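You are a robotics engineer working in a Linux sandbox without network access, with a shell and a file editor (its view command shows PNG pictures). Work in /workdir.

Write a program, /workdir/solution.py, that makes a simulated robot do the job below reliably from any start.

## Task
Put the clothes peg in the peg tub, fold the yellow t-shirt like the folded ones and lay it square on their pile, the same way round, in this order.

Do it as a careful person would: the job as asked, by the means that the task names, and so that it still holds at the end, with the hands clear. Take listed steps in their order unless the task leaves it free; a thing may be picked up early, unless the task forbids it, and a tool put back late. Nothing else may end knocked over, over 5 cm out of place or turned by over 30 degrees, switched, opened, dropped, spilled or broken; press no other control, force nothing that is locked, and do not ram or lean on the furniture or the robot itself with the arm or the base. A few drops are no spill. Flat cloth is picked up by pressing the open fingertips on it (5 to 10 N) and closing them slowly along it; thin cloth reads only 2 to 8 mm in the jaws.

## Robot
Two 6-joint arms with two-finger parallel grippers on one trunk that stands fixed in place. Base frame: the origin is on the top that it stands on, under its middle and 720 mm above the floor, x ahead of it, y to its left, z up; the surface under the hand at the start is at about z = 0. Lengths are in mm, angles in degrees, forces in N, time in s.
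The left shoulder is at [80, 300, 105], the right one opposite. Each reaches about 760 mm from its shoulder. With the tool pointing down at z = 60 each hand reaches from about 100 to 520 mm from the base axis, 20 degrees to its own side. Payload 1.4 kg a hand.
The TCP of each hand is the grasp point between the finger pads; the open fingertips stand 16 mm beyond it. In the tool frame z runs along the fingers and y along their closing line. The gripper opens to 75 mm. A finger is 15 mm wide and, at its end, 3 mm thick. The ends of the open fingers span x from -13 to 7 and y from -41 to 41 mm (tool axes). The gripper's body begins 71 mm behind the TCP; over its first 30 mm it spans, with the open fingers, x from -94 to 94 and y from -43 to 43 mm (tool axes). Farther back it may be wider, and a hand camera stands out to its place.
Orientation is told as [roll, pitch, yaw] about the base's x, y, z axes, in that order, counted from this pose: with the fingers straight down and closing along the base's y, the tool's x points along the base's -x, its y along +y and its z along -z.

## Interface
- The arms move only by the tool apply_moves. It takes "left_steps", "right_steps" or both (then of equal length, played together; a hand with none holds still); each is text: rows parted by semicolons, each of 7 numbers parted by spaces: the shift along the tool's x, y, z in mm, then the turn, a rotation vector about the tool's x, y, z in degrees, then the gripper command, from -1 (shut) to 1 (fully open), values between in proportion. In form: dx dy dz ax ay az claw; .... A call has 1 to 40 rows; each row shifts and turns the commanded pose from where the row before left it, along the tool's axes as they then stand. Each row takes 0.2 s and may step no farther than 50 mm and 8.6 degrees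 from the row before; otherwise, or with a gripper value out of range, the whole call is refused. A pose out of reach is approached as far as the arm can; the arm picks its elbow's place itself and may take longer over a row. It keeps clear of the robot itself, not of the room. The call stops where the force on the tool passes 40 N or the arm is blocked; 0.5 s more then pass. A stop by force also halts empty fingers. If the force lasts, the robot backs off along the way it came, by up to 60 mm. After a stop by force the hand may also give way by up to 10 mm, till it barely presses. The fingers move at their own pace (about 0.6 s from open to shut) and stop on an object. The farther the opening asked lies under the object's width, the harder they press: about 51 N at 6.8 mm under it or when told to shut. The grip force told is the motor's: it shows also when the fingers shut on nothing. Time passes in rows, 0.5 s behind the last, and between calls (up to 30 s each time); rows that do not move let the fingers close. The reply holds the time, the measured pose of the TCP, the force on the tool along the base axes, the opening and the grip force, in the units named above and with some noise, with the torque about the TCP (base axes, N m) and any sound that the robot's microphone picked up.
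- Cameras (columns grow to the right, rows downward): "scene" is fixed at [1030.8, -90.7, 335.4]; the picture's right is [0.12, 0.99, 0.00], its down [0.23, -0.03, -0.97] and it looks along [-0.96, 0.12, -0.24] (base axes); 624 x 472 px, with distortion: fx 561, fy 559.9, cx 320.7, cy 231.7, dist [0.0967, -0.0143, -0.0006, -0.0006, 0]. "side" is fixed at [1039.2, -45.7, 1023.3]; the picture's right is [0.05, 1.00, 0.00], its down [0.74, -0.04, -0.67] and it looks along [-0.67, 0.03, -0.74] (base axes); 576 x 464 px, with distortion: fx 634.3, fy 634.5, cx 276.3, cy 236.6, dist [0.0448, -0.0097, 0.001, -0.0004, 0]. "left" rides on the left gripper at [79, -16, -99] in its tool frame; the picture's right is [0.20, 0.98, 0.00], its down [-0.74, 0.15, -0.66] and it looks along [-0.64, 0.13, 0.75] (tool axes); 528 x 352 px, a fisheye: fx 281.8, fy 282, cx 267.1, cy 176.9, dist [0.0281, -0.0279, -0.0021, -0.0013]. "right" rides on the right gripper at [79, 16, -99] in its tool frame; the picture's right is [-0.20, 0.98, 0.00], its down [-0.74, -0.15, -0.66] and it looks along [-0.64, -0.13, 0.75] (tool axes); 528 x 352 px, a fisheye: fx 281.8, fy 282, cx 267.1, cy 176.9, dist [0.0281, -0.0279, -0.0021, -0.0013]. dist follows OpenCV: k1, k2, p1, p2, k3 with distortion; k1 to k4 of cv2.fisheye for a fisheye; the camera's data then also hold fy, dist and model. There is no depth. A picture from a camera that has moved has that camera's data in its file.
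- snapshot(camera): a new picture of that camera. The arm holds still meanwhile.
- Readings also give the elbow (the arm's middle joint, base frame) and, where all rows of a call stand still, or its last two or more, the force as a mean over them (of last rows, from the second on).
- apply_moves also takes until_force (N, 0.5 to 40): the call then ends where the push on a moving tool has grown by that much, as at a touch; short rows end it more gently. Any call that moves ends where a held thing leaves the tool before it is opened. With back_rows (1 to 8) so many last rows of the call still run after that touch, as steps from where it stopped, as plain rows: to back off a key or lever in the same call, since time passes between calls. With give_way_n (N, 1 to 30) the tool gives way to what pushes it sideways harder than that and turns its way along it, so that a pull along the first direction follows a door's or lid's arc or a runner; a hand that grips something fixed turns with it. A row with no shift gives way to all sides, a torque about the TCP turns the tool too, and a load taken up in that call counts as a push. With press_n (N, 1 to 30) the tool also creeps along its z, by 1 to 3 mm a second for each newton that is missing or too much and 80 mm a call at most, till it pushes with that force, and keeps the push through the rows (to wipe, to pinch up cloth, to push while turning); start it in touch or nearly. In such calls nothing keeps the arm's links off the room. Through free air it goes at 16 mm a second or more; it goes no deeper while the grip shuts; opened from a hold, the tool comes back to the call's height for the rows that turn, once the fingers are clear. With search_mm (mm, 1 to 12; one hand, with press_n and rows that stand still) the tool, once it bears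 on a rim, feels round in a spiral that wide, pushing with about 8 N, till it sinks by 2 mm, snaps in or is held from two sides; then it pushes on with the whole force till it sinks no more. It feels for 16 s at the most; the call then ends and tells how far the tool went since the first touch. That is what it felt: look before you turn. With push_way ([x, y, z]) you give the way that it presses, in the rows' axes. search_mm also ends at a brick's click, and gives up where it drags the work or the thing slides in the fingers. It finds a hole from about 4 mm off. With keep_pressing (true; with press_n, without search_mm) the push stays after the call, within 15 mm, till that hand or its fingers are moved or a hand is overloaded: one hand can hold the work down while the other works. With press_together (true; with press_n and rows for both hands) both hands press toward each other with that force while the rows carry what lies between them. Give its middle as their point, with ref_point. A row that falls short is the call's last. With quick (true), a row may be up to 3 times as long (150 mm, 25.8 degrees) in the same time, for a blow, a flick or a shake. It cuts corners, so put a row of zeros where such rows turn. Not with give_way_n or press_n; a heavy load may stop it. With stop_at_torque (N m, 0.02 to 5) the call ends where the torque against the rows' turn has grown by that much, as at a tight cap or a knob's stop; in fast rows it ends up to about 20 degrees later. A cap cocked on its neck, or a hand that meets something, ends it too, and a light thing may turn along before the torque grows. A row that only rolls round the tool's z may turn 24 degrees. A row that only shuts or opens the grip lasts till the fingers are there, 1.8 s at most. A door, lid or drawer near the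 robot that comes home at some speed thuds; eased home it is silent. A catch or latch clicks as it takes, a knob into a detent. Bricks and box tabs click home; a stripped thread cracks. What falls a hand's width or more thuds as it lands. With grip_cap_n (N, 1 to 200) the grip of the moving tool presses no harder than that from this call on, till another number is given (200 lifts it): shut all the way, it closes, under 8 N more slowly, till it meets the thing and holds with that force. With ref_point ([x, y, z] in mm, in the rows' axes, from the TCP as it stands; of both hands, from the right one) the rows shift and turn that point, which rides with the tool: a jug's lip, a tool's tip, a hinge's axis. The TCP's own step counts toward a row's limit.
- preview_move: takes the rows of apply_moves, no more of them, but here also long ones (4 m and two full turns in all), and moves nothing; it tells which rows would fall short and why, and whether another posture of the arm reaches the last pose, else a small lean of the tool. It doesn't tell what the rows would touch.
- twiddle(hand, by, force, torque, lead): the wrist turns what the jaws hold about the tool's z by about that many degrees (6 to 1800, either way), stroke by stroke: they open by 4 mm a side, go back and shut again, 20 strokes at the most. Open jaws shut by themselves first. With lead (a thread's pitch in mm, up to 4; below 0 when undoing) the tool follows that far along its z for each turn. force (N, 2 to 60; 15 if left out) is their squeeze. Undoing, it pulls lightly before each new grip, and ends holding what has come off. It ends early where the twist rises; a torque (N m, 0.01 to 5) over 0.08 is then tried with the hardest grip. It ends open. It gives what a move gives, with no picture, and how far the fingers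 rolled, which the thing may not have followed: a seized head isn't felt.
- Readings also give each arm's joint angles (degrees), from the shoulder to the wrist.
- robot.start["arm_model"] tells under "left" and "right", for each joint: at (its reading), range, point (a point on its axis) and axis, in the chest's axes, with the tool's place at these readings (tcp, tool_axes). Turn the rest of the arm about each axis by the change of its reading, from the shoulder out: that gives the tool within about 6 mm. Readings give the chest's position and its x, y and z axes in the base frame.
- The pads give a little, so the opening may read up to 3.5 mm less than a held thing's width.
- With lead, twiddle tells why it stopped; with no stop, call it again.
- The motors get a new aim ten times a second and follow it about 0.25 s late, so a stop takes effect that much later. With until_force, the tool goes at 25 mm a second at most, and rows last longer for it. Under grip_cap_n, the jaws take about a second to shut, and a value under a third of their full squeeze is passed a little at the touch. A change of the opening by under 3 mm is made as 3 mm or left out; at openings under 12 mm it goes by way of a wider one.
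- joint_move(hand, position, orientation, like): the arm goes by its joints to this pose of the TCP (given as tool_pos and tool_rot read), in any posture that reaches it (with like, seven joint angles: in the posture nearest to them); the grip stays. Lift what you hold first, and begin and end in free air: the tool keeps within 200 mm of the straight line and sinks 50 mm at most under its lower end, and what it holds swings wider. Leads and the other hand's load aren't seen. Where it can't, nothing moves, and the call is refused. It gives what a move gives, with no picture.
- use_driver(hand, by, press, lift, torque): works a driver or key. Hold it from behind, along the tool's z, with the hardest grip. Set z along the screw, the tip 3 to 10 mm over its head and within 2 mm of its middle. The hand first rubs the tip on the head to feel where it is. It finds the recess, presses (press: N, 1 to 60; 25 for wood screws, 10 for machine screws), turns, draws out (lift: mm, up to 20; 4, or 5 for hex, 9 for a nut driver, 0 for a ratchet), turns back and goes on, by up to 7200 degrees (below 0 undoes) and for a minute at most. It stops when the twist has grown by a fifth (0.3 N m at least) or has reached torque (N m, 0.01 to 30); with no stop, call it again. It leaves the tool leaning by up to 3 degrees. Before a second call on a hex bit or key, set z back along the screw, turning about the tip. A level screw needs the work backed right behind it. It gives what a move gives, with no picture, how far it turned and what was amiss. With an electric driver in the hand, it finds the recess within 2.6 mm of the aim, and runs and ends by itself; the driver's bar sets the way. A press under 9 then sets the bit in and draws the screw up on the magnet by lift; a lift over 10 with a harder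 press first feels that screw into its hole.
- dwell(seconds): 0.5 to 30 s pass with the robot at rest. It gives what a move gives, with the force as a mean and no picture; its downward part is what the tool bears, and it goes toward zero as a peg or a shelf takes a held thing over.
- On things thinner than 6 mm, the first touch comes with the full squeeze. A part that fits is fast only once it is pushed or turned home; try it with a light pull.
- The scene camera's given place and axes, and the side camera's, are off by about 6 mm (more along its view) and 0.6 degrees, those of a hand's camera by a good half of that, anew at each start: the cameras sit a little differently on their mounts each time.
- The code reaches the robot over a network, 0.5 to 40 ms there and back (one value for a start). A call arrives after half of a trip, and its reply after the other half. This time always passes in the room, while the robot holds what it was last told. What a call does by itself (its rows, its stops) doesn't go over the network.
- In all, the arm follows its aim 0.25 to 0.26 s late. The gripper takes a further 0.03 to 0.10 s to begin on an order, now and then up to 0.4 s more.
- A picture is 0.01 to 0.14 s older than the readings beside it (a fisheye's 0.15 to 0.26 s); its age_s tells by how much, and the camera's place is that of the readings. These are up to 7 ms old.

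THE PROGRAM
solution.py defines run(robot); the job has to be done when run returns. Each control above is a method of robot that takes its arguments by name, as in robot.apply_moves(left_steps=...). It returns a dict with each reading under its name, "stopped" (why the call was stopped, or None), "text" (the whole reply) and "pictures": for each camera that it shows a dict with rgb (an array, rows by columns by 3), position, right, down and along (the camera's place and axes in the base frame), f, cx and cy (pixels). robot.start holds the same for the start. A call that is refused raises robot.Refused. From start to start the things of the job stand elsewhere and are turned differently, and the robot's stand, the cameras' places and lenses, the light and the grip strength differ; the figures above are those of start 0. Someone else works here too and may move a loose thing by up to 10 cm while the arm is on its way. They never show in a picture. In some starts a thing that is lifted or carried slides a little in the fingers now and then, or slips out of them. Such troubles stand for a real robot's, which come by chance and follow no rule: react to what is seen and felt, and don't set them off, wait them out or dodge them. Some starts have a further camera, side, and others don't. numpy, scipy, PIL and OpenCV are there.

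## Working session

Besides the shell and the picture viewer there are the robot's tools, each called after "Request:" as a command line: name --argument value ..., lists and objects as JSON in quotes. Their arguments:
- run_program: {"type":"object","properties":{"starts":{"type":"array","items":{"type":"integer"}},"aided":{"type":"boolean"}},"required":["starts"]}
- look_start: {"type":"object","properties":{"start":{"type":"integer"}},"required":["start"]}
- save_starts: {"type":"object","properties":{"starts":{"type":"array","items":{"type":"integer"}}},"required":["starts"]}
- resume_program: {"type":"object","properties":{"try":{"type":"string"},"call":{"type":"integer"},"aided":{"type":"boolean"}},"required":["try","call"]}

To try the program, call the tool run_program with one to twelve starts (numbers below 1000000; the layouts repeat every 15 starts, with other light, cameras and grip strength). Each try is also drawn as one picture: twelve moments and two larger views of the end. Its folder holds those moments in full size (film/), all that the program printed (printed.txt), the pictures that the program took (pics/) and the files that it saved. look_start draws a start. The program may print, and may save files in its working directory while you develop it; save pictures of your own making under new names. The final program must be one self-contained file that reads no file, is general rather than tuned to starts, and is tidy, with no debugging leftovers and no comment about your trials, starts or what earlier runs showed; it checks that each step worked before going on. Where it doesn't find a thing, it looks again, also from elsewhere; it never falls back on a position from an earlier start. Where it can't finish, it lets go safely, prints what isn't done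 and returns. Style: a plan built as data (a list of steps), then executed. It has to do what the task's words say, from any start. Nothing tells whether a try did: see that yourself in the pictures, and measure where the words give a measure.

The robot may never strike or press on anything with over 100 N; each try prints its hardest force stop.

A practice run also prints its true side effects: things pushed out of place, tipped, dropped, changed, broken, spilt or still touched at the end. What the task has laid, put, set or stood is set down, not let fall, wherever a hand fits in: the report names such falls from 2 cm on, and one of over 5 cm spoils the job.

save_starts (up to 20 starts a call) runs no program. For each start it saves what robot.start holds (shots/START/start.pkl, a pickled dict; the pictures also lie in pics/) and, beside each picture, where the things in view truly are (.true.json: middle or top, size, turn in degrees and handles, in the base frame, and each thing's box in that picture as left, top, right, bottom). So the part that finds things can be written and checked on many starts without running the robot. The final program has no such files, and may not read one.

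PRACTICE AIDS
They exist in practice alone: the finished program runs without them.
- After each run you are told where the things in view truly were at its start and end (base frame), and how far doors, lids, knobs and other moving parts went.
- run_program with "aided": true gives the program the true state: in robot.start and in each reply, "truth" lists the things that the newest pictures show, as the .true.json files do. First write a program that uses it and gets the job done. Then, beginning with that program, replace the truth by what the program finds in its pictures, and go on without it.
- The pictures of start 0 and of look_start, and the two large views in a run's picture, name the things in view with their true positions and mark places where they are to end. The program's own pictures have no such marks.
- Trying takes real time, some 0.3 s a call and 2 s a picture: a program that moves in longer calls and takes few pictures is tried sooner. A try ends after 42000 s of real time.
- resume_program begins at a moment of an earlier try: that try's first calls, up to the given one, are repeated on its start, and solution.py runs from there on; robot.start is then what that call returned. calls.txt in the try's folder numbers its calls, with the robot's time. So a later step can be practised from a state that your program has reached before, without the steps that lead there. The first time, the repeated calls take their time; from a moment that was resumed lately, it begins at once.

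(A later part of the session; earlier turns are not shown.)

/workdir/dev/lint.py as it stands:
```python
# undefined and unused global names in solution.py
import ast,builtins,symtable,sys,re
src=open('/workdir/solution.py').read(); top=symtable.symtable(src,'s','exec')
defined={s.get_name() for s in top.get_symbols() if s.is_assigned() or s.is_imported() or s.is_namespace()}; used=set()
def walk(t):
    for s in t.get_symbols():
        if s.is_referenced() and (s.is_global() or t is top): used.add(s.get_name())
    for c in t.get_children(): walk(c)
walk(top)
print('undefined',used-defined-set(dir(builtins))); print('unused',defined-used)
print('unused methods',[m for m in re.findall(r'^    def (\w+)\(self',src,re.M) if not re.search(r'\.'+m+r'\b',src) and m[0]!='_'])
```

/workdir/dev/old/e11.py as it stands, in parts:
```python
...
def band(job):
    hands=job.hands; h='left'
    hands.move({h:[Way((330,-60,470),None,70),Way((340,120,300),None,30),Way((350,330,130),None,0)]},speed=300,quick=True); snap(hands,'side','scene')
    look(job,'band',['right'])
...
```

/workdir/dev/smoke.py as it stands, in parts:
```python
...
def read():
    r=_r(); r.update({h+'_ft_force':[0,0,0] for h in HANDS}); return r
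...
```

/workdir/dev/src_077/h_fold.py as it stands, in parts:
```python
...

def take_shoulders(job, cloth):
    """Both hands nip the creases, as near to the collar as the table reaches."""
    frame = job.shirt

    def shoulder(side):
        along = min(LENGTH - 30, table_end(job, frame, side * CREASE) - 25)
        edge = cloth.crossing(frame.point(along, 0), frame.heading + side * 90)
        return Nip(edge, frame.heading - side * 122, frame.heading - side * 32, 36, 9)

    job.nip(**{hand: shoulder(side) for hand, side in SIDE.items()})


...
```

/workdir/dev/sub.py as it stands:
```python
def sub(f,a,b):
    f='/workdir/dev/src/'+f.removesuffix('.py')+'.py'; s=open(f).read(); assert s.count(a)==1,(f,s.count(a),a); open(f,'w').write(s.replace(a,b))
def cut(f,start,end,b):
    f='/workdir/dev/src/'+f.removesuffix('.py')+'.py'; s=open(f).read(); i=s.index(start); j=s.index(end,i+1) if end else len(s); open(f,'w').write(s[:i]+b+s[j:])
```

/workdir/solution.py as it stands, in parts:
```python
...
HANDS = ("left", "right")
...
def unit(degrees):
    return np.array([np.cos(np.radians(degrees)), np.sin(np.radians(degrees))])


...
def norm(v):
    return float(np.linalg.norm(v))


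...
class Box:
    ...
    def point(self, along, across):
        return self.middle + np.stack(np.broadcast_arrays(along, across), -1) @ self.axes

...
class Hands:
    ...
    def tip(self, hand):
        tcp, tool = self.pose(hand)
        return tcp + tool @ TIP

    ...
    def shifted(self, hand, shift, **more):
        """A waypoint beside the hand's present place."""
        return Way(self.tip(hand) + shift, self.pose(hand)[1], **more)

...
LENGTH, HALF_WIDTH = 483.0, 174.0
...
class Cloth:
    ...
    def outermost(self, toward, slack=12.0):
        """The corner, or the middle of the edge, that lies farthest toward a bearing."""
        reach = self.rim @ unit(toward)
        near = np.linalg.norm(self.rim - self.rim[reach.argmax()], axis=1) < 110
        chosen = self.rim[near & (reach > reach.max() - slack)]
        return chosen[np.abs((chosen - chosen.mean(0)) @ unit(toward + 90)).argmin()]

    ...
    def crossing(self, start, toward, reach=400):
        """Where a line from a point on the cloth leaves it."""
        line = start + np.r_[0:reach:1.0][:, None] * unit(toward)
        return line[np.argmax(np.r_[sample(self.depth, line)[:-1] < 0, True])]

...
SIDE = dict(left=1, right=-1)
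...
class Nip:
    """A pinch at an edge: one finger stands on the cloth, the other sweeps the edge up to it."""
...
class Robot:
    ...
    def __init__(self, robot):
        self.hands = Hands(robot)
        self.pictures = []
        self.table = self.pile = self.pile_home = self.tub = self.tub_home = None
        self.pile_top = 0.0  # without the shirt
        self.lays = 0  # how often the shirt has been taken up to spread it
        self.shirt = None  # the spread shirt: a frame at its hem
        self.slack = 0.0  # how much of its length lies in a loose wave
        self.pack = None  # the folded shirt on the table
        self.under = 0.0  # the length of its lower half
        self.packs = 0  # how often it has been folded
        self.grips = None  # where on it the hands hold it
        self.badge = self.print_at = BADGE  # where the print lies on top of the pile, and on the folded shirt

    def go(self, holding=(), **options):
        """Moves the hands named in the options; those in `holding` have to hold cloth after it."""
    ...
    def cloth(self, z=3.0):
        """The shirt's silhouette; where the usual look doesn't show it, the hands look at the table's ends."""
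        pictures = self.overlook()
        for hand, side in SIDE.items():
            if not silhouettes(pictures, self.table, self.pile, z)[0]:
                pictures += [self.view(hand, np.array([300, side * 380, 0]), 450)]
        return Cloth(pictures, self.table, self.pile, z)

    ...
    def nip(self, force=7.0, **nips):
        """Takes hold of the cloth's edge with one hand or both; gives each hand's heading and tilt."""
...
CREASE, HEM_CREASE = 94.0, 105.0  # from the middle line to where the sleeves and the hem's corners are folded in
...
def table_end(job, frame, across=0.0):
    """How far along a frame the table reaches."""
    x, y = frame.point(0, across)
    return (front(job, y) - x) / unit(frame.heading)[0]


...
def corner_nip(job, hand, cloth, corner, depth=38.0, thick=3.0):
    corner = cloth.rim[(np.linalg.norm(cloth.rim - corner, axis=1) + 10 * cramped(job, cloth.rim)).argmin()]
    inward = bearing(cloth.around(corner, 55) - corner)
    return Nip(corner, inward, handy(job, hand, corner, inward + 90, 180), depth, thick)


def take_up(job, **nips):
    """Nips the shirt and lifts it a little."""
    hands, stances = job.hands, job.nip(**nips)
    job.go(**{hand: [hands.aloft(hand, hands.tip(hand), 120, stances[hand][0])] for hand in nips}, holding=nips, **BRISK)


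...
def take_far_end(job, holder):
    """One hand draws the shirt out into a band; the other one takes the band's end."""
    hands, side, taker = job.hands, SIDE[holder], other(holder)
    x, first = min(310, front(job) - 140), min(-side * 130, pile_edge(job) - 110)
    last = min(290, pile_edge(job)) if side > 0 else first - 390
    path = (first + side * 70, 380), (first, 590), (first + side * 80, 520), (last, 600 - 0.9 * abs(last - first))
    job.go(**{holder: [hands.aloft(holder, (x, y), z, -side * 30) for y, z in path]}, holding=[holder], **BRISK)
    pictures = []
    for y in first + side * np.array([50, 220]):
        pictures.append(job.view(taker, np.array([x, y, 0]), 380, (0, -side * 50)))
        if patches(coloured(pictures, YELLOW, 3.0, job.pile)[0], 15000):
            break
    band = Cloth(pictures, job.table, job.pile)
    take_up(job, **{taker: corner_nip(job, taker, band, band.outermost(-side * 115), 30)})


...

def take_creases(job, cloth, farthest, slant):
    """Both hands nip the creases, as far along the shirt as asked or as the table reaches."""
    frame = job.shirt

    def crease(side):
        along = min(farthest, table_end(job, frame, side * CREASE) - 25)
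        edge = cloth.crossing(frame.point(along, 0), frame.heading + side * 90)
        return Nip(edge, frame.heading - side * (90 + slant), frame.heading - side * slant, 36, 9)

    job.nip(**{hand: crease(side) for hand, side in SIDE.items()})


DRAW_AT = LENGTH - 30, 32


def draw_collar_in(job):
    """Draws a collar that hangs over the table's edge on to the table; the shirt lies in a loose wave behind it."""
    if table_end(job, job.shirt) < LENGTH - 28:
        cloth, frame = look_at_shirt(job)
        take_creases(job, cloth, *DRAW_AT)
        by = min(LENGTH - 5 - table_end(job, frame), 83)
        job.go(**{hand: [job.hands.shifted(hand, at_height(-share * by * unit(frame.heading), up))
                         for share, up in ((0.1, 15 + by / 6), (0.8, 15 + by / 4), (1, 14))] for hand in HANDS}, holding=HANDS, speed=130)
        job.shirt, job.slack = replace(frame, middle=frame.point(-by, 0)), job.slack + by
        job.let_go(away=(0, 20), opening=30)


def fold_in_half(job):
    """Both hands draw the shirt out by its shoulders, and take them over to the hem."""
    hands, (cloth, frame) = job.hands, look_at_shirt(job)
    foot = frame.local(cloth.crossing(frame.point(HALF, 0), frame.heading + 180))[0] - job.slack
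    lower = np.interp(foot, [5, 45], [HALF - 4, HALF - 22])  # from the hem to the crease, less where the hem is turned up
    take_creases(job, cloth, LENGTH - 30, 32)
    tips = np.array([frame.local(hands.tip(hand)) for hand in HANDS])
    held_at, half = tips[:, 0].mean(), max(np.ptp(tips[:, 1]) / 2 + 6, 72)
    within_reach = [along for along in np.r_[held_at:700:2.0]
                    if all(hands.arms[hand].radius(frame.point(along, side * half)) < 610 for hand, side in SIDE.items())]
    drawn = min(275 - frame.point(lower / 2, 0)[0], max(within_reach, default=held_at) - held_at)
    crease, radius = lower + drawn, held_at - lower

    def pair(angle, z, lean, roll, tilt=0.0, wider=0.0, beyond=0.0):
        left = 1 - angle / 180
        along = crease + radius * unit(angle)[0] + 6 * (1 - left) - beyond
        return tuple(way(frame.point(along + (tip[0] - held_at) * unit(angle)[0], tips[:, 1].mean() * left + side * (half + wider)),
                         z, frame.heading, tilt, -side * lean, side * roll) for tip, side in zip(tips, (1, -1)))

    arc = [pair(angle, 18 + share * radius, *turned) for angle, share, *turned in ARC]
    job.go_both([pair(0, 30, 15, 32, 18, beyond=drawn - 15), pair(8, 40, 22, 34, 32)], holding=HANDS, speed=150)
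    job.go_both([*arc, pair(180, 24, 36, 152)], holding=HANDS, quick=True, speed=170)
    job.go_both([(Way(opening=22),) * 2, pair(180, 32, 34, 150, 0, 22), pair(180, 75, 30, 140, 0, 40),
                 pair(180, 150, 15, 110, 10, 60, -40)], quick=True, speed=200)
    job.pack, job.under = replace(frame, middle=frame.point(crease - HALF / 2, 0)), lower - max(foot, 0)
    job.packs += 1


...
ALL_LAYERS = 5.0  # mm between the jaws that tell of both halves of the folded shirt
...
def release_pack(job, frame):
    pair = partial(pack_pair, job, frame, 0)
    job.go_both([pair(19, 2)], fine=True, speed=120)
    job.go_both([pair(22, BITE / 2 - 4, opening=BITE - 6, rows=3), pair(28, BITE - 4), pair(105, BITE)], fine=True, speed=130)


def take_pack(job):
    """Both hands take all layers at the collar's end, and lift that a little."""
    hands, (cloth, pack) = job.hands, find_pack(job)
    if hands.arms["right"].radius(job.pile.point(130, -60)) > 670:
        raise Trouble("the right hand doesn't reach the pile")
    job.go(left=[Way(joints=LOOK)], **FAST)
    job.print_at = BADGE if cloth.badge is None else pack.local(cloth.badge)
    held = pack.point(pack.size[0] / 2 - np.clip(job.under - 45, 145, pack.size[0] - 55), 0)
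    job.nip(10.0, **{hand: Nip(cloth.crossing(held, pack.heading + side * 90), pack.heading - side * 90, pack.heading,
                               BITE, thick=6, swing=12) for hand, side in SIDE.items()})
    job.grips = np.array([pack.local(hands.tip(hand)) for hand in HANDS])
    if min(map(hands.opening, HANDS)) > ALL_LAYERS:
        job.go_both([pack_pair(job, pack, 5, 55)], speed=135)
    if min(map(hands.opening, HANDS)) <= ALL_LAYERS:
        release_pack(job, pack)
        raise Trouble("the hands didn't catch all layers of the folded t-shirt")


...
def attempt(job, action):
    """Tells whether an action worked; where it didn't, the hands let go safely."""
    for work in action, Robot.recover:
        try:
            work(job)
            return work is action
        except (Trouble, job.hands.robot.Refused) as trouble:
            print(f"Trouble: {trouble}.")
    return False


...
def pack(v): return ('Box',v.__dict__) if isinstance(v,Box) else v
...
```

```bash
cd /workdir; cp -r dev/src dev/src_080; cat > /tmp/e.py <<'EOF'
exec(open('/workdir/dev/sub.py').read())
sub('h_fold','''def take_creases(job, cloth, farthest, slant):
    """Both hands nip the creases, as far along the shirt as asked or as the table reaches."""
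    frame = job.shirt

    def crease(side):
        along = min(farthest, table_end(job, frame, side * CREASE) - 25)
        edge = cloth.crossing(frame.point(along, 0), frame.heading + side * 90)
        return Nip(edge, frame.heading - side * (90 + slant), frame.heading - side * slant, 36, 9)

    job.nip(**{hand: crease(side) for hand, side in SIDE.items()})


DRAW_AT = LENGTH - 30, 32
''','''def take_shoulders(job, cloth):
    """Both hands nip the creases by the shoulders, or as near to them as the table reaches."""
    frame = job.shirt

    def crease(side):
        along = min(LENGTH - 30, table_end(job, frame, side * CREASE) - 25)
        edge = cloth.crossing(frame.point(along, 0), frame.heading + side * 90)
        return Nip(edge, frame.heading - side * 122, frame.heading - side * 32, 36, 9)

    job.nip(**{hand: crease(side) for hand, side in SIDE.items()})
''')
sub('h_fold','take_creases(job, cloth, *DRAW_AT)','take_shoulders(job, cloth)')
sub('h_fold','take_creases(job, cloth, LENGTH - 30, 32)','take_shoulders(job, cloth)')
sub('h_fold','''    job.packs += 1
''','''    job.packs, job.deeper = job.packs + 1, dict.fromkeys(HANDS, 0.0)
''')
sub('f_job','''        self.grips = None  # where on it the hands hold it
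''','''        self.grips = None  # where on it the hands hold it
        self.deeper = None  # how much farther in each hand has to take it
''')
sub('i_pile','''    job.nip(10.0, **{hand: Nip(cloth.crossing(held, pack.heading + side * 90), pack.heading - side * 90, pack.heading,
                               BITE, thick=6, swing=12) for hand, side in SIDE.items()})
''','''    job.nip(10.0, **{hand: Nip(cloth.crossing(held, pack.heading + side * 90) - job.deeper[hand] * unit(pack.heading + side * 90),
                               pack.heading - side * 90, pack.heading, BITE, thick=6, swing=12) for hand, side in SIDE.items()})
''')
sub('i_pile','''    if min(map(hands.opening, HANDS)) <= ALL_LAYERS:
        release_pack(job, pack)
''','''    if min(map(hands.opening, HANDS)) <= ALL_LAYERS:
        job.deeper[min(HANDS, key=hands.opening)] = 11.0
        release_pack(job, pack)
''')
sub('g_spread','''    take_up(job, **{taker: corner_nip(job, taker, band, band.outermost(-side * 115), 30)})
''','''    nip = corner_nip(job, taker, band, band.outermost(-side * 115), 30)
    room = min(190 - norm(nip.edge - hands.tip(holder)[:2]), 110)
    if room > 0:
        job.go(**{holder: [hands.shifted(holder, [0, side * room, -room])]}, holding=[holder])
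    take_up(job, **{taker: nip})
''')
EOF
python3 /tmp/e.py; cat dev/smoke.py | head -30; cat dev/src/*.py > solution.py; python3 dev/smoke.py 2>&1 | tail -3; python3 dev/lint.py; head -30 solution.py; ls runs/080_start260/pics | tail -5; ls runs/080_start260/pics | wc -l
```

```text
# replays the survey of a recorded run through solution.py with a kinematic robot: catches slips in the code
import runpy,os,time
exec(open('/workdir/dev/mock.py').read().split('_mv=Hands.move')[0])
os.makedirs('/tmp/smoke',exist_ok=True); os.chdir('/tmp/smoke')
S=pickle.load(open(sorted(glob.glob('/workdir/shots/*/start.pkl'))[0],'rb'))
class F(Fake):
    class Refused(Exception): pass
    n=0
    def snapshot(s,camera):
        s.n+=1
        if s.n>2: raise KeyboardInterrupt('reached the pictures')
        return dict(pictures={camera:S['pictures'][camera]})
f=F(); f.start['pictures']=S['pictures']
_r=f.read
def read():
    r=_r(); r.update({h+'_ft_force':[0,0,0] for h in HANDS}); return r
f.read=read
try: runpy.run_path('/workdir/solution.py')['run'](f)
except KeyboardInterrupt as e: print('ok:',e)
if os.path.exists('log.txt'): print(open('log.txt').read()[-500:])
    ~~~~~~~~~~~~~~~~~~^^^^^^^^^^^^^^^^^^^^^^^^^^^^^^^^^^^^^^^^^^^^^^^^^^^^^^^^^^^^^^^^^
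cv2.error: OpenCV(4.12.0) /io/opencv/modules/imgproc/src/drawing.cpp:2404: error: (-215:Assertion failed) points.checkVector(2, CV_32S) >= 0 in function 'fillConvexPoly'

undefined set()
unused {'run'}
unused methods []
"""Put the clothes peg in its tub, then fold the yellow t-shirt and lay it on the pile."""
import re
from dataclasses import dataclass, replace
from functools import partial
from itertools import permutations, product

import cv2
import numpy as np
from scipy import ndimage, optimize
from scipy.spatial.transform import Rotation

HANDS = ("left", "right")
DOWN = np.diag([-1.0, 1.0, -1.0])  # tool axes with the fingers down, closing along y
TIP = np.array([-3.0, 0.0, 16.0])  # middle of the fingertips in the tool frame
OPEN, SHUT = 75.0, 11.0
BEHIND = -70.0  # the elbows stay ahead of this
MARGIN = 3.0  # degrees that the joints keep from their limits


class Trouble(Exception):
    """A step did not work."""


# ---------------------------------------------------------------- geometry

def unit(degrees):
    return np.array([np.cos(np.radians(degrees)), np.sin(np.radians(degrees))])


def bearing(v):
250_right.png
255_left.json
255_left.png
256_scene.json
256_scene.png
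130
```

```bash
cd /workdir; cat > /tmp/e.py <<'EOF'
exec(open('/workdir/dev/sub.py').read())
sub('j_plan','except (Trouble, job.hands.robot.Refused) as trouble:','except (Trouble, job.hands.robot.Refused, ValueError, IndexError) as trouble:')
EOF
python3 /tmp/e.py; cat dev/src/*.py > solution.py; python3 dev/smoke.py 2>&1 | tail -1 | cut -c1-100; python3 dev/lint.py; grep -n "THINGS\|truth\|open(" solution.py; cp -r dev/src dev/src_081
```

```text
undefined set()
unused {'run'}
unused methods []
```

Request:
run_program --starts '[300,301,302,303,304,305,306,307,308,309,310,311]'

```text
start 300: the program ran to its end; ended at 654 s after 484 calls; force stops 0; side effects: none; picture: runs/081_start300/film.png
truly, at the start (base frame, mm): clothes peg middle [438.0, -93.0, 9.0], turned 17.0 degrees; tub top [285.0, -222.0, 4.0], turned 76.0 degrees; yellow t-shirt middle [300.0, 235.0, 26.0], its own corners (two of the hem, then the upper outer ends) [[351.0, 266.0, 6.0], [332.0, 216.0, 2.0], [285.0, 267.0, 1.0], [324.0, 91.0, 7.0]], the middle of its top edge [266.0, 191.0, 2.0], 21% lying open; peg tub middle [285.0, -222.0, 25.0], turned 76.0 degrees; price sign middle [363.0, -535.0, 48.0], turned 90.0 degrees; coin plate middle [415.0, -535.0, 38.0], turned 90.0 degrees; parts block middle [383.0, -535.0, 24.0], turned 90.0 degrees; centre rod middle [310.0, -535.0, 70.0], turned 90.0 degrees; chute plate middle [475.0, -535.0, 35.0], turned 90.0 degrees; dosing wheel middle [213.0, -535.0, 21.0], turned 90.0 degrees; folded yellow t-shirt middle [216.0, 572.0, 31.0], turned 102.0 degrees; folded yellow t-shirt middle [222.0, 584.0, 52.0], turned 101.0 degrees; folded yellow t-shirt middle [220.0, 579.0, 10.0], turned 99.0 degrees; coin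 box middle [392.0, -661.0, 51.0], turned 105.0 degrees; domed lid middle [248.0, -665.0, 24.0], turned 90.0 degrees
truly, at the end (base frame, mm): clothes peg middle [268.0, -223.0, 13.0], turned -15.0 degrees; tub top [278.0, -222.0, 4.0], turned 75.0 degrees; yellow t-shirt middle [248.0, 572.0, 76.0], its own corners (two of the hem, then the upper outer ends) [[174.0, 524.0, 69.0], [167.0, 585.0, 67.0], [248.0, 597.0, 92.0], [255.0, 590.0, 67.0]], the middle of its top edge [131.0, 554.0, 70.0], 26% lying open; peg tub middle [278.0, -222.0, 25.0], turned 75.0 degrees; centre rod middle [310.0, -535.0, 70.0], turned 90.0 degrees; price sign middle [363.0, -535.0, 48.0], turned 90.0 degrees
truly, parts that move: window handle turns from 0 (shut) to 90 (open) degrees: 0 at the start, 0 to 0 on the way, 0 at the end
Trouble: the t-shirt hangs over the pile's edge.
The job is done.

start 301: the program ran to its end; ended at 515 s after 383 calls; force stops 0; side effects: none; picture: runs/081_start301/film.png
truly, at the start (base frame, mm): clothes peg middle [396.0, -100.0, 9.0], turned 107.0 degrees; tub top [283.0, -115.0, 4.0], turned -83.0 degrees; yellow t-shirt middle [275.0, 207.0, 26.0], its own corners (two of the hem, then the upper outer ends) [[329.0, 232.0, 6.0], [304.0, 184.0, 2.0], [264.0, 240.0, 1.0], [281.0, 61.0, 7.0]], the middle of its top edge [236.0, 167.0, 2.0], 20% lying open; peg tub middle [283.0, -115.0, 25.0], turned -83.0 degrees; folded yellow t-shirt middle [253.0, 509.0, 31.0], turned 116.0 degrees; folded yellow t-shirt middle [256.0, 515.0, 52.0], turned 115.0 degrees; folded yellow t-shirt middle [255.0, 517.0, 10.0], turned 113.0 degrees; chute plate middle [425.0, -585.0, 35.0], turned 90.0 degrees; coin plate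 middle [365.0, -585.0, 38.0], turned 90.0 degrees; price sign middle [313.0, -585.0, 48.0], turned 90.0 degrees; parts block middle [333.0, -585.0, 24.0], turned 90.0 degrees; centre rod middle [260.0, -585.0, 70.0], turned 90.0 degrees; dosing wheel middle [163.0, -585.0, 21.0], turned 90.0 degrees; coin box middle [342.0, -711.0, 51.0], turned 105.0 degrees
truly, at the end (base frame, mm): clothes peg middle [283.0, -114.0, 13.0], turned 4.0 degrees; tub top [286.0, -114.0, 4.0], turned -84.0 degrees; yellow t-shirt middle [277.0, 514.0, 76.0], its own corners (two of the hem, then the upper outer ends) [[213.0, 464.0, 71.0], [204.0, 533.0, 68.0], [280.0, 501.0, 92.0], [259.0, 519.0, 74.0]], the middle of its top edge [168.0, 477.0, 67.0], 27% lying open; peg tub middle [286.0, -114.0, 25.0], turned -84.0 degrees; folded yellow t-shirt middle [268.0, 506.0, 52.0], turned 107.0 degrees; folded yellow t-shirt middle [261.0, 501.0, 31.0], turned 108.0 degrees
Trouble: the folded t-shirt's collar doesn't lie smooth.
The job is done.

start 302: the program ran to its end; ended at 313 s after 229 calls; force stops 0; side effects: none; picture: runs/081_start302/film.png
truly, at the start (base frame, mm): clothes peg middle [441.0, -139.0, 9.0], turned -84.0 degrees; tub top [193.0, -6.0, 4.0], turned 173.0 degrees; yellow t-shirt middle [290.0, 246.0, 26.0], its own corners (two of the hem, then the upper outer ends) [[342.0, 276.0, 6.0], [322.0, 226.0, 2.0], [276.0, 278.0, 1.0], [310.0, 102.0, 7.0]], the middle of its top edge [255.0, 203.0, 2.0], 20% lying open; price sign middle [363.0, -535.0, 48.0], turned 90.0 degrees; coin plate middle [415.0, -535.0, 38.0], turned 90.0 degrees; parts block middle [383.0, -535.0, 24.0], turned 90.0 degrees; chute plate middle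 [475.0, -535.0, 35.0], turned 90.0 degrees; centre rod middle [310.0, -535.0, 70.0], turned 90.0 degrees; folded yellow t-shirt middle [237.0, 533.0, 52.0], turned 70.0 degrees; folded yellow t-shirt middle [232.0, 532.0, 31.0], turned 71.0 degrees; folded yellow t-shirt middle [239.0, 534.0, 10.0], turned 68.0 degrees; dosing wheel middle [213.0, -535.0, 21.0], turned 90.0 degrees; peg tub middle [193.0, -6.0, 25.0], turned 173.0 degrees; coin box middle [392.0, -661.0, 51.0], turned 105.0 degrees; domed lid middle [248.0, -665.0, 24.0], turned 90.0 degrees
truly, at the end (base frame, mm): clothes peg middle [202.0, -15.0, 13.0], turned -99.0 degrees; tub top [198.0, -8.0, 4.0], turned 172.0 degrees; yellow t-shirt middle [255.0, 531.0, 75.0], its own corners (two of the hem, then the upper outer ends) [[220.0, 512.0, 68.0], [176.0, 567.0, 82.0], [235.0, 518.0, 72.0], [285.0, 563.0, 74.0]], the middle of its top edge [130.0, 566.0, 63.0], 28% lying open; peg tub middle [198.0, -8.0, 25.0], turned 172.0 degrees; centre rod middle [310.0, -535.0, 70.0], turned 90.0 degrees; price sign middle [363.0, -535.0, 48.0], turned 90.0 degrees
truly, parts that move: window handle turns from 0 (shut) to 90 (open) degrees: 0 at the start, 0 to 0 on the way, 0 at the end
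The job is done.

start 303: the program ran to its end; ended at 458 s after 349 calls; force stops 0; side effects: none; picture: runs/081_start303/film.png
truly, at the start (base frame, mm): clothes peg middle [292.0, -249.0, 9.0], turned -141.0 degrees; tub top [304.0, -72.0, 4.0], turned 103.0 degrees; yellow t-shirt middle [313.0, 272.0, 26.0], its own corners (two of the hem, then the upper outer ends) [[365.0, 302.0, 6.0], [345.0, 252.0, 2.0], [300.0, 304.0, 1.0], [333.0, 128.0, 7.0]], the middle of its top edge [278.0, 229.0, 2.0], 20% lying open; price sign middle [363.0, -535.0, 48.0], turned 90.0 degrees; coin plate middle [415.0, -535.0, 38.0], turned 90.0 degrees; parts block middle [383.0, -535.0, 24.0], turned 90.0 degrees; chute plate middle [475.0, -535.0, 35.0], turned 90.0 degrees; centre rod middle [310.0, -535.0, 70.0], turned 90.0 degrees; peg tub middle [304.0, -72.0, 25.0], turned 103.0 degrees; folded yellow t-shirt middle [198.0, 532.0, 52.0], turned 85.0 degrees; folded yellow t-shirt middle [194.0, 530.0, 31.0], turned 86.0 degrees; dosing wheel middle [213.0, -535.0, 21.0], turned 90.0 degrees; folded yellow t-shirt middle [200.0, 538.0, 10.0], turned 83.0 degrees; coin box middle [392.0, -661.0, 51.0], turned 105.0 degrees; domed lid middle [248.0, -665.0, 24.0], turned 90.0 degrees
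truly, at the end (base frame, mm): clothes peg middle [311.0, -68.0, 13.0], turned -161.0 degrees; tub top [309.0, -70.0, 4.0], turned 103.0 degrees; yellow t-shirt middle [220.0, 531.0, 76.0], its own corners (two of the hem, then the upper outer ends) [[139.0, 488.0, 69.0], [151.0, 569.0, 68.0], [191.0, 515.0, 92.0], [266.0, 486.0, 78.0]], the middle of its top edge [100.0, 523.0, 69.0], 28% lying open; peg tub middle [309.0, -70.0, 25.0], turned 103.0 degrees; centre rod middle [310.0, -535.0, 70.0], turned 90.0 degrees; price sign middle [363.0, -535.0, 48.0], turned 90.0 degrees
Trouble: the folded t-shirt's collar doesn't lie smooth.
The job is done.

start 304: the program ran to its end; ended at 1798 s after 1367 calls; force stops 1, the hardest at 40 N; side effects: none; picture: runs/081_start304/film.png
truly, at the start (base frame, mm): clothes peg middle [330.0, -42.0, 9.0], turned 71.0 degrees; tub top [459.0, -180.0, 4.0], turned 176.0 degrees; yellow t-shirt middle [303.0, 218.0, 26.0], its own corners (two of the hem, then the upper outer ends) [[353.0, 251.0, 6.0], [335.0, 200.0, 2.0], [287.0, 249.0, 1.0], [331.0, 75.0, 7.0]], the middle of its top edge [270.0, 173.0, 2.0], 20% lying open; peg tub middle [459.0, -180.0, 25.0], turned 176.0 degrees; price sign middle [363.0, -535.0, 48.0], turned 90.0 degrees; coin plate middle [415.0, -535.0, 38.0], turned 90.0 degrees; parts block middle [383.0, -535.0, 24.0], turned 90.0 degrees; chute plate middle [475.0, -535.0, 35.0], turned 90.0 degrees; centre rod middle [310.0, -535.0, 70.0], turned 90.0 degrees; dosing wheel middle [213.0, -535.0, 21.0], turned 90.0 degrees; folded yellow t-shirt middle [244.0, 624.0, 52.0], turned 60.0 degrees; folded yellow t-shirt middle [238.0, 619.0, 31.0], turned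 61.0 degrees; coin box middle [392.0, -661.0, 51.0], turned 105.0 degrees; folded yellow t-shirt middle [246.0, 622.0, 10.0], turned 58.0 degrees; domed lid middle [248.0, -665.0, 24.0], turned 90.0 degrees
truly, at the end (base frame, mm): clothes peg middle [465.0, -176.0, 13.0], turned -2.0 degrees; tub top [462.0, -177.0, 4.0], turned 175.0 degrees; yellow t-shirt middle [281.0, 7.0, 15.0], its own corners (two of the hem, then the upper outer ends) [[197.0, -14.0, 8.0], [181.0, 54.0, 5.0], [260.0, -4.0, 18.0], [293.0, -19.0, 5.0]], the middle of its top edge [167.0, 3.0, 6.0], 28% lying open; peg tub middle [462.0, -177.0, 25.0], turned 175.0 degrees; centre rod middle [310.0, -535.0, 70.0], turned 90.0 degrees; price sign middle [363.0, -535.0, 48.0], turned 90.0 degrees
truly, parts that move: window handle turns from 0 (shut) to 90 (open) degrees: 0 at the start, 0 to 0 on the way, 0 at the end
ing is in the way of the left hand.
The pile is pushed anew: something is in the way of the left hand.
The pile is pushed anew: something is in the way of the left hand.
The pile is pushed anew: something is in the way of the left hand.
Trouble: the pile doesn't stand where it should.
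Trouble: the right hand doesn't reach the pile.
The pile is pushed anew: something is in the way of the left hand.
The pile is pushed anew: something is in the way of the left hand.
The pile is pushed anew: something is in the way of the left hand.
The pile is pushed anew: something is in the way of the left hand.
The pile is pushed anew: something is in the way of the left hand.
The pile is pushed anew: something is in the way of the left hand.
Trouble: the pile doesn't stand where it should.
Trouble: the right hand doesn't reach the pile.
The pile is pushed anew: something is in the way of the left hand.
The pile is pushed anew: something is in the way of the left hand.
The pile is pushed anew: something is in the way of the left hand.
The pile is pushed anew: something is in the way of the left hand.
The pile is pushed anew: something is in the way of the left hand.
The pile is pushed anew: something is in the way of the left hand.
Trouble: the pile doesn't stand where it should.
Trouble: the right hand doesn't reach the pile.
The pile is pushed anew: something is in the way of the left hand.
The pile is pushed anew: something is in the way of the left hand.
The pile is pushed anew: something is in the way of the left hand.
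The pile is pushed anew: something is in the way of the left hand.
The pile is pushed anew: something is in the way of the left hand.
The pile is pushed anew: something is in the way of the left hand.
Trouble: the pile doesn't stand where it should.
Trouble: the right hand doesn't reach the pile.
The pile is pushed anew: something is in the way of the left hand.
The pile is pushed anew: something is in the way of the left hand.
The pile is pushed anew: something is in the way of the left hand.
The pile is pushed anew: something is in the way of the left hand.
The pile is pushed anew: something is in the way of the left hand.
The pile is pushed anew: something is in the way of the left hand.
Trouble: the pile doesn't stand where it should.
Trouble: the right hand doesn't reach the pile.
Not done: bring the pile within reach of both hands; take up the folded t-shirt; lay the t-shirt on the pile; pat the t-shirt smooth; get the t-shirt square on the pile.

start 305: the program ran to its end; ended at 291 s after 220 calls; force stops 0; side effects: none; picture: runs/081_start305/film.png
truly, at the start (base frame, mm): clothes peg middle [381.0, -64.0, 9.0], turned -85.0 degrees; tub top [251.0, -104.0, 4.0], turned -49.0 degrees; yellow t-shirt middle [300.0, 264.0, 26.0], its own corners (two of the hem, then the upper outer ends) [[357.0, 282.0, 6.0], [326.0, 238.0, 2.0], [294.0, 299.0, 1.0], [287.0, 119.0, 7.0]], the middle of its top edge [256.0, 230.0, 2.0], 20% lying open; price sign middle [363.0, -535.0, 48.0], turned 90.0 degrees; coin plate middle [415.0, -535.0, 38.0], turned 90.0 degrees; parts block middle [383.0, -535.0, 24.0], turned 90.0 degrees; centre rod middle [310.0, -535.0, 70.0], turned 90.0 degrees; peg tub middle [251.0, -104.0, 25.0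], turned -49.0 degrees; chute plate middle [475.0, -535.0, 35.0], turned 90.0 degrees; dosing wheel middle [213.0, -535.0, 21.0], turned 90.0 degrees; folded yellow t-shirt middle [211.0, 564.0, 31.0], turned 121.0 degrees; folded yellow t-shirt middle [213.0, 570.0, 52.0], turned 120.0 degrees; folded yellow t-shirt middle [213.0, 572.0, 10.0], turned 118.0 degrees; coin box middle [392.0, -661.0, 51.0], turned 105.0 degrees; domed lid middle [248.0, -665.0, 24.0], turned 90.0 degrees
truly, at the end (base frame, mm): clothes peg middle [254.0, -107.0, 13.0], turned -139.0 degrees; tub top [251.0, -104.0, 4.0], turned -49.0 degrees; yellow t-shirt middle [226.0, 600.0, 73.0], its own corners (two of the hem, then the upper outer ends) [[261.0, 618.0, 68.0], [159.0, 604.0, 64.0], [246.0, 605.0, 63.0], [264.0, 507.0, 63.0]], the middle of its top edge [100.0, 532.0, 64.0], 30% lying open; peg tub middle [251.0, -104.0, 25.0], turned -49.0 degrees; centre rod middle [310.0, -535.0, 70.0], turned 90.0 degrees; price sign middle [363.0, -535.0, 48.0], turned 90.0 degrees
truly, parts that move: window handle turns from 0 (shut) to 90 (open) degrees: 0 at the start, 0 to 0 on the way, 0 at the end
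The job is done.

start 306: the program ran to its end; ended at 291 s after 215 calls; force stops 1, the hardest at 40 N; side effects: none; picture: runs/081_start306/film.png
truly, at the start (base frame, mm): clothes peg middle [397.0, -127.0, 9.0], turned 177.0 degrees; tub top [140.0, -86.0, 4.0], turned 65.0 degrees; yellow t-shirt middle [302.0, 233.0, 26.0], its own corners (two of the hem, then the upper outer ends) [[361.0, 239.0, 6.0], [322.0, 202.0, 2.0], [302.0, 268.0, 1.0], [260.0, 93.0, 7.0]], the middle of its top edge [252.0, 208.0, 2.0], 20% lying open; price sign middle [363.0, -535.0, 48.0], turned 90.0 degrees; coin plate middle [415.0, -535.0, 38.0], turned 90.0 degrees; folded yellow t-shirt middle [315.0, 529.0, 52.0], turned 81.0 degrees; folded yellow t-shirt middle [311.0, 531.0, 31.0], turned 82.0 degrees; parts block middle [383.0, -535.0, 24.0], turned 90.0 degrees; centre rod middle [310.0, -535.0, 70.0], turned 90.0 degrees; chute plate middle [475.0, -535.0, 35.0], turned 90.0 degrees; folded yellow t-shirt middle [317.0, 538.0, 10.0], turned 80.0 degrees; dosing wheel middle [213.0, -535.0, 21.0], turned 90.0 degrees; peg tub middle [140.0, -86.0, 25.0], turned 65.0 degrees; coin box middle [392.0, -661.0, 51.0], turned 105.0 degrees; domed lid middle [248.0, -665.0, 24.0], turned 90.0 degrees
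truly, at the end (base frame, mm): clothes peg middle [130.0, -97.0, 13.0], turned -117.0 degrees; tub top [137.0, -90.0, 4.0], turned 64.0 degrees; yellow t-shirt middle [342.0, 505.0, 77.0], its own corners (two of the hem, then the upper outer ends) [[273.0, 485.0, 68.0], [287.0, 550.0, 72.0], [393.0, 555.0, 86.0], [348.0, 487.0, 67.0]], the middle of its top edge [216.0, 528.0, 64.0], 27% lying open; peg tub middle [137.0, -90.0, 25.0], turned 64.0 degrees; folded yellow t-shirt middle [322.0, 505.0, 52.0], turned 76.0 degrees; centre rod middle [310.0, -535.0, 70.0], turned 90.0 degrees; folded yellow t-shirt middle [326.0, 522.0, 31.0], turned 77.0 degrees; price sign middle [363.0, -535.0, 48.0], turned 90.0 degrees
truly, parts that move: window handle turns from 0 (shut) to 90 (open) degrees: 0 at the start, 0 to 0 on the way, 0 at the end
The pile is pushed anew: a move was cut short (stopped in row 5 (left hand): the force on the tool passed its limit at 40 N (the readings are from after the stop); the commanded pose is now the measured one).
The job is done.

start 307: the program ran to its end; ended at 294 s after 227 calls; force stops 0; side effects: none; picture: runs/081_start307/film.png
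truly, at the start (base frame, mm): clothes peg middle [348.0, -465.0, 9.0], turned -73.0 degrees; tub top [266.0, -316.0, 4.0], turned 75.0 degrees; yellow t-shirt middle [206.0, -28.0, 26.0], its own corners (two of the hem, then the upper outer ends) [[264.0, -13.0, 6.0], [231.0, -56.0, 2.0], [201.0, 6.0, 1.0], [188.0, -173.0, 7.0]], the middle of its top edge [161.0, -61.0, 2.0], 20% lying open; folded yellow t-shirt middle [285.0, 341.0, 52.0], turned 65.0 degrees; folded yellow t-shirt middle [280.0, 337.0, 31.0], turned 66.0 degrees; folded yellow t-shirt middle [287.0, 339.0, 10.0], turned 64.0 degrees; centre rod middle [260.0, -785.0, 70.0], turned 90.0 degrees; dosing wheel middle [163.0, -785.0, 21.0], turned 90.0 degrees; parts block middle [333.0, -785.0, 24.0], turned 90.0 degrees; domed lid middle [198.0, -915.0, 24.0], turned 90.0 degrees; peg tub middle [266.0, -316.0, 25.0], turned 75.0 degrees; coin box middle [342.0, -911.0, 51.0], turned 105.0 degrees
truly, at the end (base frame, mm): clothes peg middle [260.0, -314.0, 13.0], turned -12.0 degrees; tub top [265.0, -317.0, 4.0], turned 74.0 degrees; yellow t-shirt middle [300.0, 318.0, 76.0], its own corners (two of the hem, then the upper outer ends) [[214.0, 322.0, 74.0], [251.0, 370.0, 76.0], [277.0, 305.0, 94.0], [281.0, 319.0, 77.0]], the middle of its top edge [200.0, 377.0, 69.0], 28% lying open; folded yellow t-shirt middle [291.0, 319.0, 52.0], turned 63.0 degrees; folded yellow t-shirt middle [289.0, 322.0, 31.0], turned 65.0 degrees; peg tub middle [265.0, -317.0, 25.0], turned 74.0 degrees; folded yellow t-shirt middle [294.0, 322.0, 10.0], turned 63.0 degrees
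truly, parts that move: window handle turns from 0 (shut) to 90 (open) degrees: 0 at the start, 0 to 0 on the way, 0 at the end
The job is done.

start 308: the program ran to its end; ended at 1103 s after 828 calls; force stops 0; side effects: none; picture: runs/081_start308/film.png
truly, at the start (base frame, mm): clothes peg middle [486.0, -260.0, 9.0], turned 110.0 degrees; tub top [327.0, -165.0, 4.0], turned 27.0 degrees; yellow t-shirt middle [279.0, 263.0, 26.0], its own corners (two of the hem, then the upper outer ends) [[337.0, 276.0, 6.0], [303.0, 234.0, 2.0], [275.0, 297.0, 1.0], [254.0, 119.0, 7.0]], the middle of its top edge [232.0, 232.0, 2.0], 21% lying open; peg tub middle [327.0, -165.0, 25.0], turned 27.0 degrees; price sign middle [363.0, -535.0, 48.0], turned 90.0 degrees; coin plate middle [415.0, -535.0, 38.0], turned 90.0 degrees; parts block middle [383.0, -535.0, 24.0], turned 90.0 degrees; chute plate middle [475.0, -535.0, 35.0], turned 90.0 degrees; centre rod middle [310.0, -535.0, 70.0], turned 90.0 degrees; folded yellow t-shirt middle [264.0, 559.0, 52.0], turned 65.0 degrees; folded yellow t-shirt middle [259.0, 555.0, 31.0], turned 67.0 degrees; folded yellow t-shirt middle [266.0, 557.0, 10.0], turned 64.0 degrees; dosing wheel middle [213.0, -535.0, 21.0], turned 90.0 degrees; coin box middle [392.0, -661.0, 51.0], turned 105.0 degrees; domed lid middle [248.0, -665.0, 24.0], turned 90.0 degrees
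truly, at the end (base frame, mm): clothes peg middle [331.0, -165.0, 13.0], turned -155.0 degrees; tub top [333.0, -160.0, 4.0], turned 27.0 degrees; yellow t-shirt middle [278.0, 555.0, 77.0], its own corners (two of the hem, then the upper outer ends) [[179.0, 545.0, 64.0], [233.0, 629.0, 69.0], [256.0, 562.0, 72.0], [281.0, 559.0, 79.0]], the middle of its top edge [166.0, 593.0, 64.0], 27% lying open; peg tub middle [333.0, -160.0, 25.0], turned 27.0 degrees; centre rod middle [310.0, -535.0, 70.0], turned 90.0 degrees; price sign middle [363.0, -535.0, 48.0], turned 90.0 degrees
truly, parts that move: window handle turns from 0 (shut) to 90 (open) degrees: 0 at the start, 0 to 0 on the way, 0 at the end
Trouble: the folded t-shirt's front doesn't lie square on top.
Trouble: the folded t-shirt's front doesn't lie square on top.
Trouble: the folded t-shirt's front doesn't lie square on top.
The t-shirt is taken up anew: the left hand caught no cloth.
Trouble: the folded t-shirt's front doesn't lie square on top.
The job is done.

start 309: the program ran to its end; ended at 311 s after 230 calls; force stops 0; side effects: none; picture: runs/081_start309/film.png
truly, at the start (base frame, mm): clothes peg middle [426.0, -77.0, 9.0], turned 175.0 degrees; tub top [290.0, -122.0, 4.0], turned 69.0 degrees; yellow t-shirt middle [203.0, 168.0, 26.0], its own corners (two of the hem, then the upper outer ends) [[249.0, 207.0, 6.0], [238.0, 154.0, 2.0], [184.0, 197.0, 1.0], [248.0, 29.0, 7.0]], the middle of its top edge [176.0, 120.0, 2.0], 20% lying open; peg tub middle [290.0, -122.0, 25.0], turned 69.0 degrees; price sign middle [363.0, -535.0, 48.0], turned 90.0 degrees; coin plate middle [415.0, -535.0, 38.0], turned 90.0 degrees; parts block middle [383.0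, -535.0, 24.0], turned 90.0 degrees; chute plate middle [475.0, -535.0, 35.0], turned 90.0 degrees; centre rod middle [310.0, -535.0, 70.0], turned 90.0 degrees; dosing wheel middle [213.0, -535.0, 21.0], turned 90.0 degrees; folded yellow t-shirt middle [295.0, 644.0, 31.0], turned 75.0 degrees; folded yellow t-shirt middle [301.0, 643.0, 52.0], turned 73.0 degrees; folded yellow t-shirt middle [302.0, 647.0, 10.0], turned 72.0 degrees; coin box middle [392.0, -661.0, 51.0], turned 105.0 degrees; domed lid middle [248.0, -665.0, 24.0], turned 90.0 degrees
truly, at the end (base frame, mm): clothes peg middle [291.0, -118.0, 13.0], turned -111.0 degrees; tub top [289.0, -120.0, 4.0], turned 69.0 degrees; yellow t-shirt middle [324.0, 637.0, 77.0], its own corners (two of the hem, then the upper outer ends) [[209.0, 613.0, 74.0], [257.0, 696.0, 67.0], [302.0, 622.0, 67.0], [303.0, 623.0, 76.0]], the middle of its top edge [209.0, 667.0, 67.0], 25% lying open; peg tub middle [289.0, -120.0, 25.0], turned 69.0 degrees; centre rod middle [310.0, -535.0, 70.0], turned 90.0 degrees; price sign middle [363.0, -535.0, 48.0], turned 90.0 degrees; coin plate middle [415.0, -535.0, 38.0], turned 90.0 degrees
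The job is done.

start 310: the program ran to its end; ended at 352 s after 257 calls; force stops 1, the hardest at 40 N; side effects: none; picture: runs/081_start310/film.png
truly, at the start (base frame, mm): clothes peg middle [374.0, -14.0, 9.0], turned 114.0 degrees; tub top [228.0, -201.0, 4.0], turned 34.0 degrees; yellow t-shirt middle [216.0, 217.0, 26.0], its own corners (two of the hem, then the upper outer ends) [[264.0, 251.0, 6.0], [249.0, 200.0, 2.0], [199.0, 247.0, 1.0], [250.0, 75.0, 7.0]], the middle of its top edge [185.0, 170.0, 2.0], 20% lying open; peg tub middle [228.0, -201.0, 25.0], turned 34.0 degrees; chute plate middle [375.0, -535.0, 35.0], turned 90.0 degrees; coin plate middle [315.0, -535.0, 38.0], turned 90.0 degrees; parts block middle [283.0, -535.0, 24.0], turned 90.0 degrees; price sign middle [263.0, -535.0, 48.0], turned 90.0 degrees; dosing wheel middle [113.0, -535.0, 21.0], turned 90.0 degrees; coin box middle [292.0, -661.0, 51.0], turned 105.0 degrees; folded yellow t-shirt middle [173.0, 626.0, 31.0], turned 88.0 degrees; folded yellow t-shirt middle [177.0, 630.0, 52.0], turned 87.0 degrees; folded yellow t-shirt middle [179.0, 634.0, 10.0], turned 86.0 degrees
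truly, at the end (base frame, mm): clothes peg middle [226.0, -205.0, 13.0], turned 33.0 degrees; tub top [221.0, -205.0, 4.0], turned 33.0 degrees; yellow t-shirt middle [194.0, 624.0, 76.0], its own corners (two of the hem, then the upper outer ends) [[87.0, 563.0, 72.0], [112.0, 624.0, 71.0], [264.0, 683.0, 71.0], [223.0, 637.0, 67.0]], the middle of its top edge [76.0, 617.0, 69.0], 28% lying open; peg tub middle [221.0, -205.0, 25.0], turned 33.0 degrees; price sign middle [263.0, -535.0, 48.0], turned 90.0 degrees; coin plate middle [315.0, -535.0, 38.0], turned 90.0 degrees
Trouble: a move was cut short (stopped in row 10 (left hand): the force on the tool passed its limit at 40 N (the readings are from after the stop); the commanded pose is now the measured one).
The job is done.

start 311: the program ran to its end; ended at 593 s after 456 calls; force stops 0; side effects: none; picture: runs/081_start311/film.png
truly, at the start (base frame, mm): clothes peg middle [265.0, -49.0, 9.0], turned -107.0 degrees; tub top [407.0, -221.0, 4.0], turned 109.0 degrees; yellow t-shirt middle [321.0, 227.0, 26.0], its own corners (two of the hem, then the upper outer ends) [[363.0, 269.0, 6.0], [356.0, 216.0, 2.0], [299.0, 254.0, 1.0], [378.0, 92.0, 7.0]], the middle of its top edge [298.0, 176.0, 2.0], 20% lying open; peg tub middle [407.0, -221.0, 25.0], turned 109.0 degrees; folded yellow t-shirt middle [290.0, 500.0, 52.0], turned 95.0 degrees; folded yellow t-shirt middle [283.0, 489.0, 31.0], turned 96.0 degrees; price sign middle [363.0, -535.0, 48.0], turned 90.0 degrees; coin plate middle [415.0, -535.0, 38.0], turned 90.0 degrees; folded yellow t-shirt middle [288.0, 498.0, 10.0], turned 94.0 degrees; parts block middle [383.0, -535.0, 24.0], turned 90.0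 degrees; chute plate middle [475.0, -535.0, 35.0], turned 90.0 degrees; centre rod middle [310.0, -535.0, 70.0], turned 90.0 degrees; dosing wheel middle [213.0, -535.0, 21.0], turned 90.0 degrees; coin box middle [392.0, -661.0, 51.0], turned 105.0 degrees; domed lid middle [248.0, -665.0, 24.0], turned 90.0 degrees
truly, at the end (base frame, mm): clothes peg middle [414.0, -216.0, 13.0], turned -162.0 degrees; tub top [410.0, -223.0, 4.0], turned 108.0 degrees; yellow t-shirt middle [308.0, 494.0, 75.0], its own corners (two of the hem, then the upper outer ends) [[219.0, 459.0, 70.0], [208.0, 539.0, 74.0], [317.0, 465.0, 94.0], [334.0, 525.0, 77.0]], the middle of its top edge [186.0, 507.0, 68.0], 27% lying open; peg tub middle [410.0, -223.0, 25.0], turned 108.0 degrees; folded yellow t-shirt middle [293.0, 486.0, 52.0], turned 90.0 degrees; folded yellow t-shirt middle [287.0, 492.0, 31.0], turned 92.0 degrees; centre rod middle [310.0, -535.0, 70.0], turned 90.0 degrees; folded yellow t-shirt middle [299.0, 495.0, 10.0], turned 89.0 degrees; price sign middle [363.0, -535.0, 48.0], turned 90.0 degrees
truly, parts that move: window handle turns from 0 (shut) to 90 (open) degrees: 0 at the start, 0 to 0 on the way, 0 at the end
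Trouble: the folded t-shirt's collar doesn't lie smooth.
The t-shirt is taken up anew: the right hand caught no cloth.
The job is done.
```

```bash
cd /workdir; cp solution.py dev/plain_081.py; ls runs/081_start304; cat runs/081_start304/printed.txt | cut -c1-200 | uniq -c | head -30; head -5 runs/081_start304/calls.txt | cut -c1-300; ls runs/081_start300/pics | tail -12; cat runs/081_start300/pics/$(ls runs/081_start300/pics | grep json | tail -1)
```

```text
calls.txt
film
film.png
pics
printed.txt
solution.py
      1 Trouble: the hands didn't catch all layers of the folded t-shirt.
      2 Trouble: the folded t-shirt's collar doesn't lie smooth.
      1 The t-shirt is taken up anew: the right hand caught no cloth.
      1 The t-shirt is taken up anew: the left hand caught no cloth.
      1 Trouble: the t-shirt's sides aren't folded in.
      2 The t-shirt is taken up anew: the left hand caught no cloth.
      6 The pile is pushed anew: something is in the way of the left hand.
      1 Trouble: the pile doesn't stand where it should.
      6 The pile is pushed anew: something is in the way of the left hand.
      1 Trouble: the pile doesn't stand where it should.
      6 The pile is pushed anew: something is in the way of the left hand.
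      1 Trouble: the pile doesn't stand where it should.
      1 Trouble: the right hand doesn't reach the pile.
      6 The pile is pushed anew: something is in the way of the left hand.
      1 Trouble: the pile doesn't stand where it should.
      1 Trouble: the right hand doesn't reach the pile.
      6 The pile is pushed anew: something is in the way of the left hand.
      1 Trouble: the pile doesn't stand where it should.
      1 Trouble: the right hand doesn't reach the pile.
      6 The pile is pushed anew: something is in the way of the left hand.
      1 Trouble: the pile doesn't stand where it should.
      1 Trouble: the right hand doesn't reach the pile.
      6 The pile is pushed anew: something is in the way of the left hand.
      1 Trouble: the pile doesn't stand where it should.
      1 Trouble: the right hand doesn't reach the pile.
      6 The pile is pushed anew: something is in the way of the left hand.
      1 Trouble: the pile doesn't stand where it should.
      1 Trouble: the right hand doesn't reach the pile.
      6 The pile is pushed anew: something is in the way of the left hand.
      1 Trouble: the pile doesn't stand where it should.
1 1.2 s apply_moves
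2 3.5 s apply_moves
3 3.5 s snapshot
4 3.5 s snapshot
5 5.0 s apply_moves
508_left.json
508_left.png
516_left.json
516_left.png
518_right.json
518_right.png
520_right.json
520_right.png
528_right.json
528_right.png
529_right.json
529_right.png
{"position": [281.6, -219.3, 279.2], "right": [0.994, -0.1102, -0.0006], "down": [-0.1052, -0.9509, 0.291], "along": [-0.0327, -0.2891, -0.9567], "f": 281.8, "cx": 267.1, "cy": 176.9, "fy": 282.0, "dist": [0.0281, -0.0279, -0.0021, -0.0013], "model": "fisheye", "age_s": 0.238}
```

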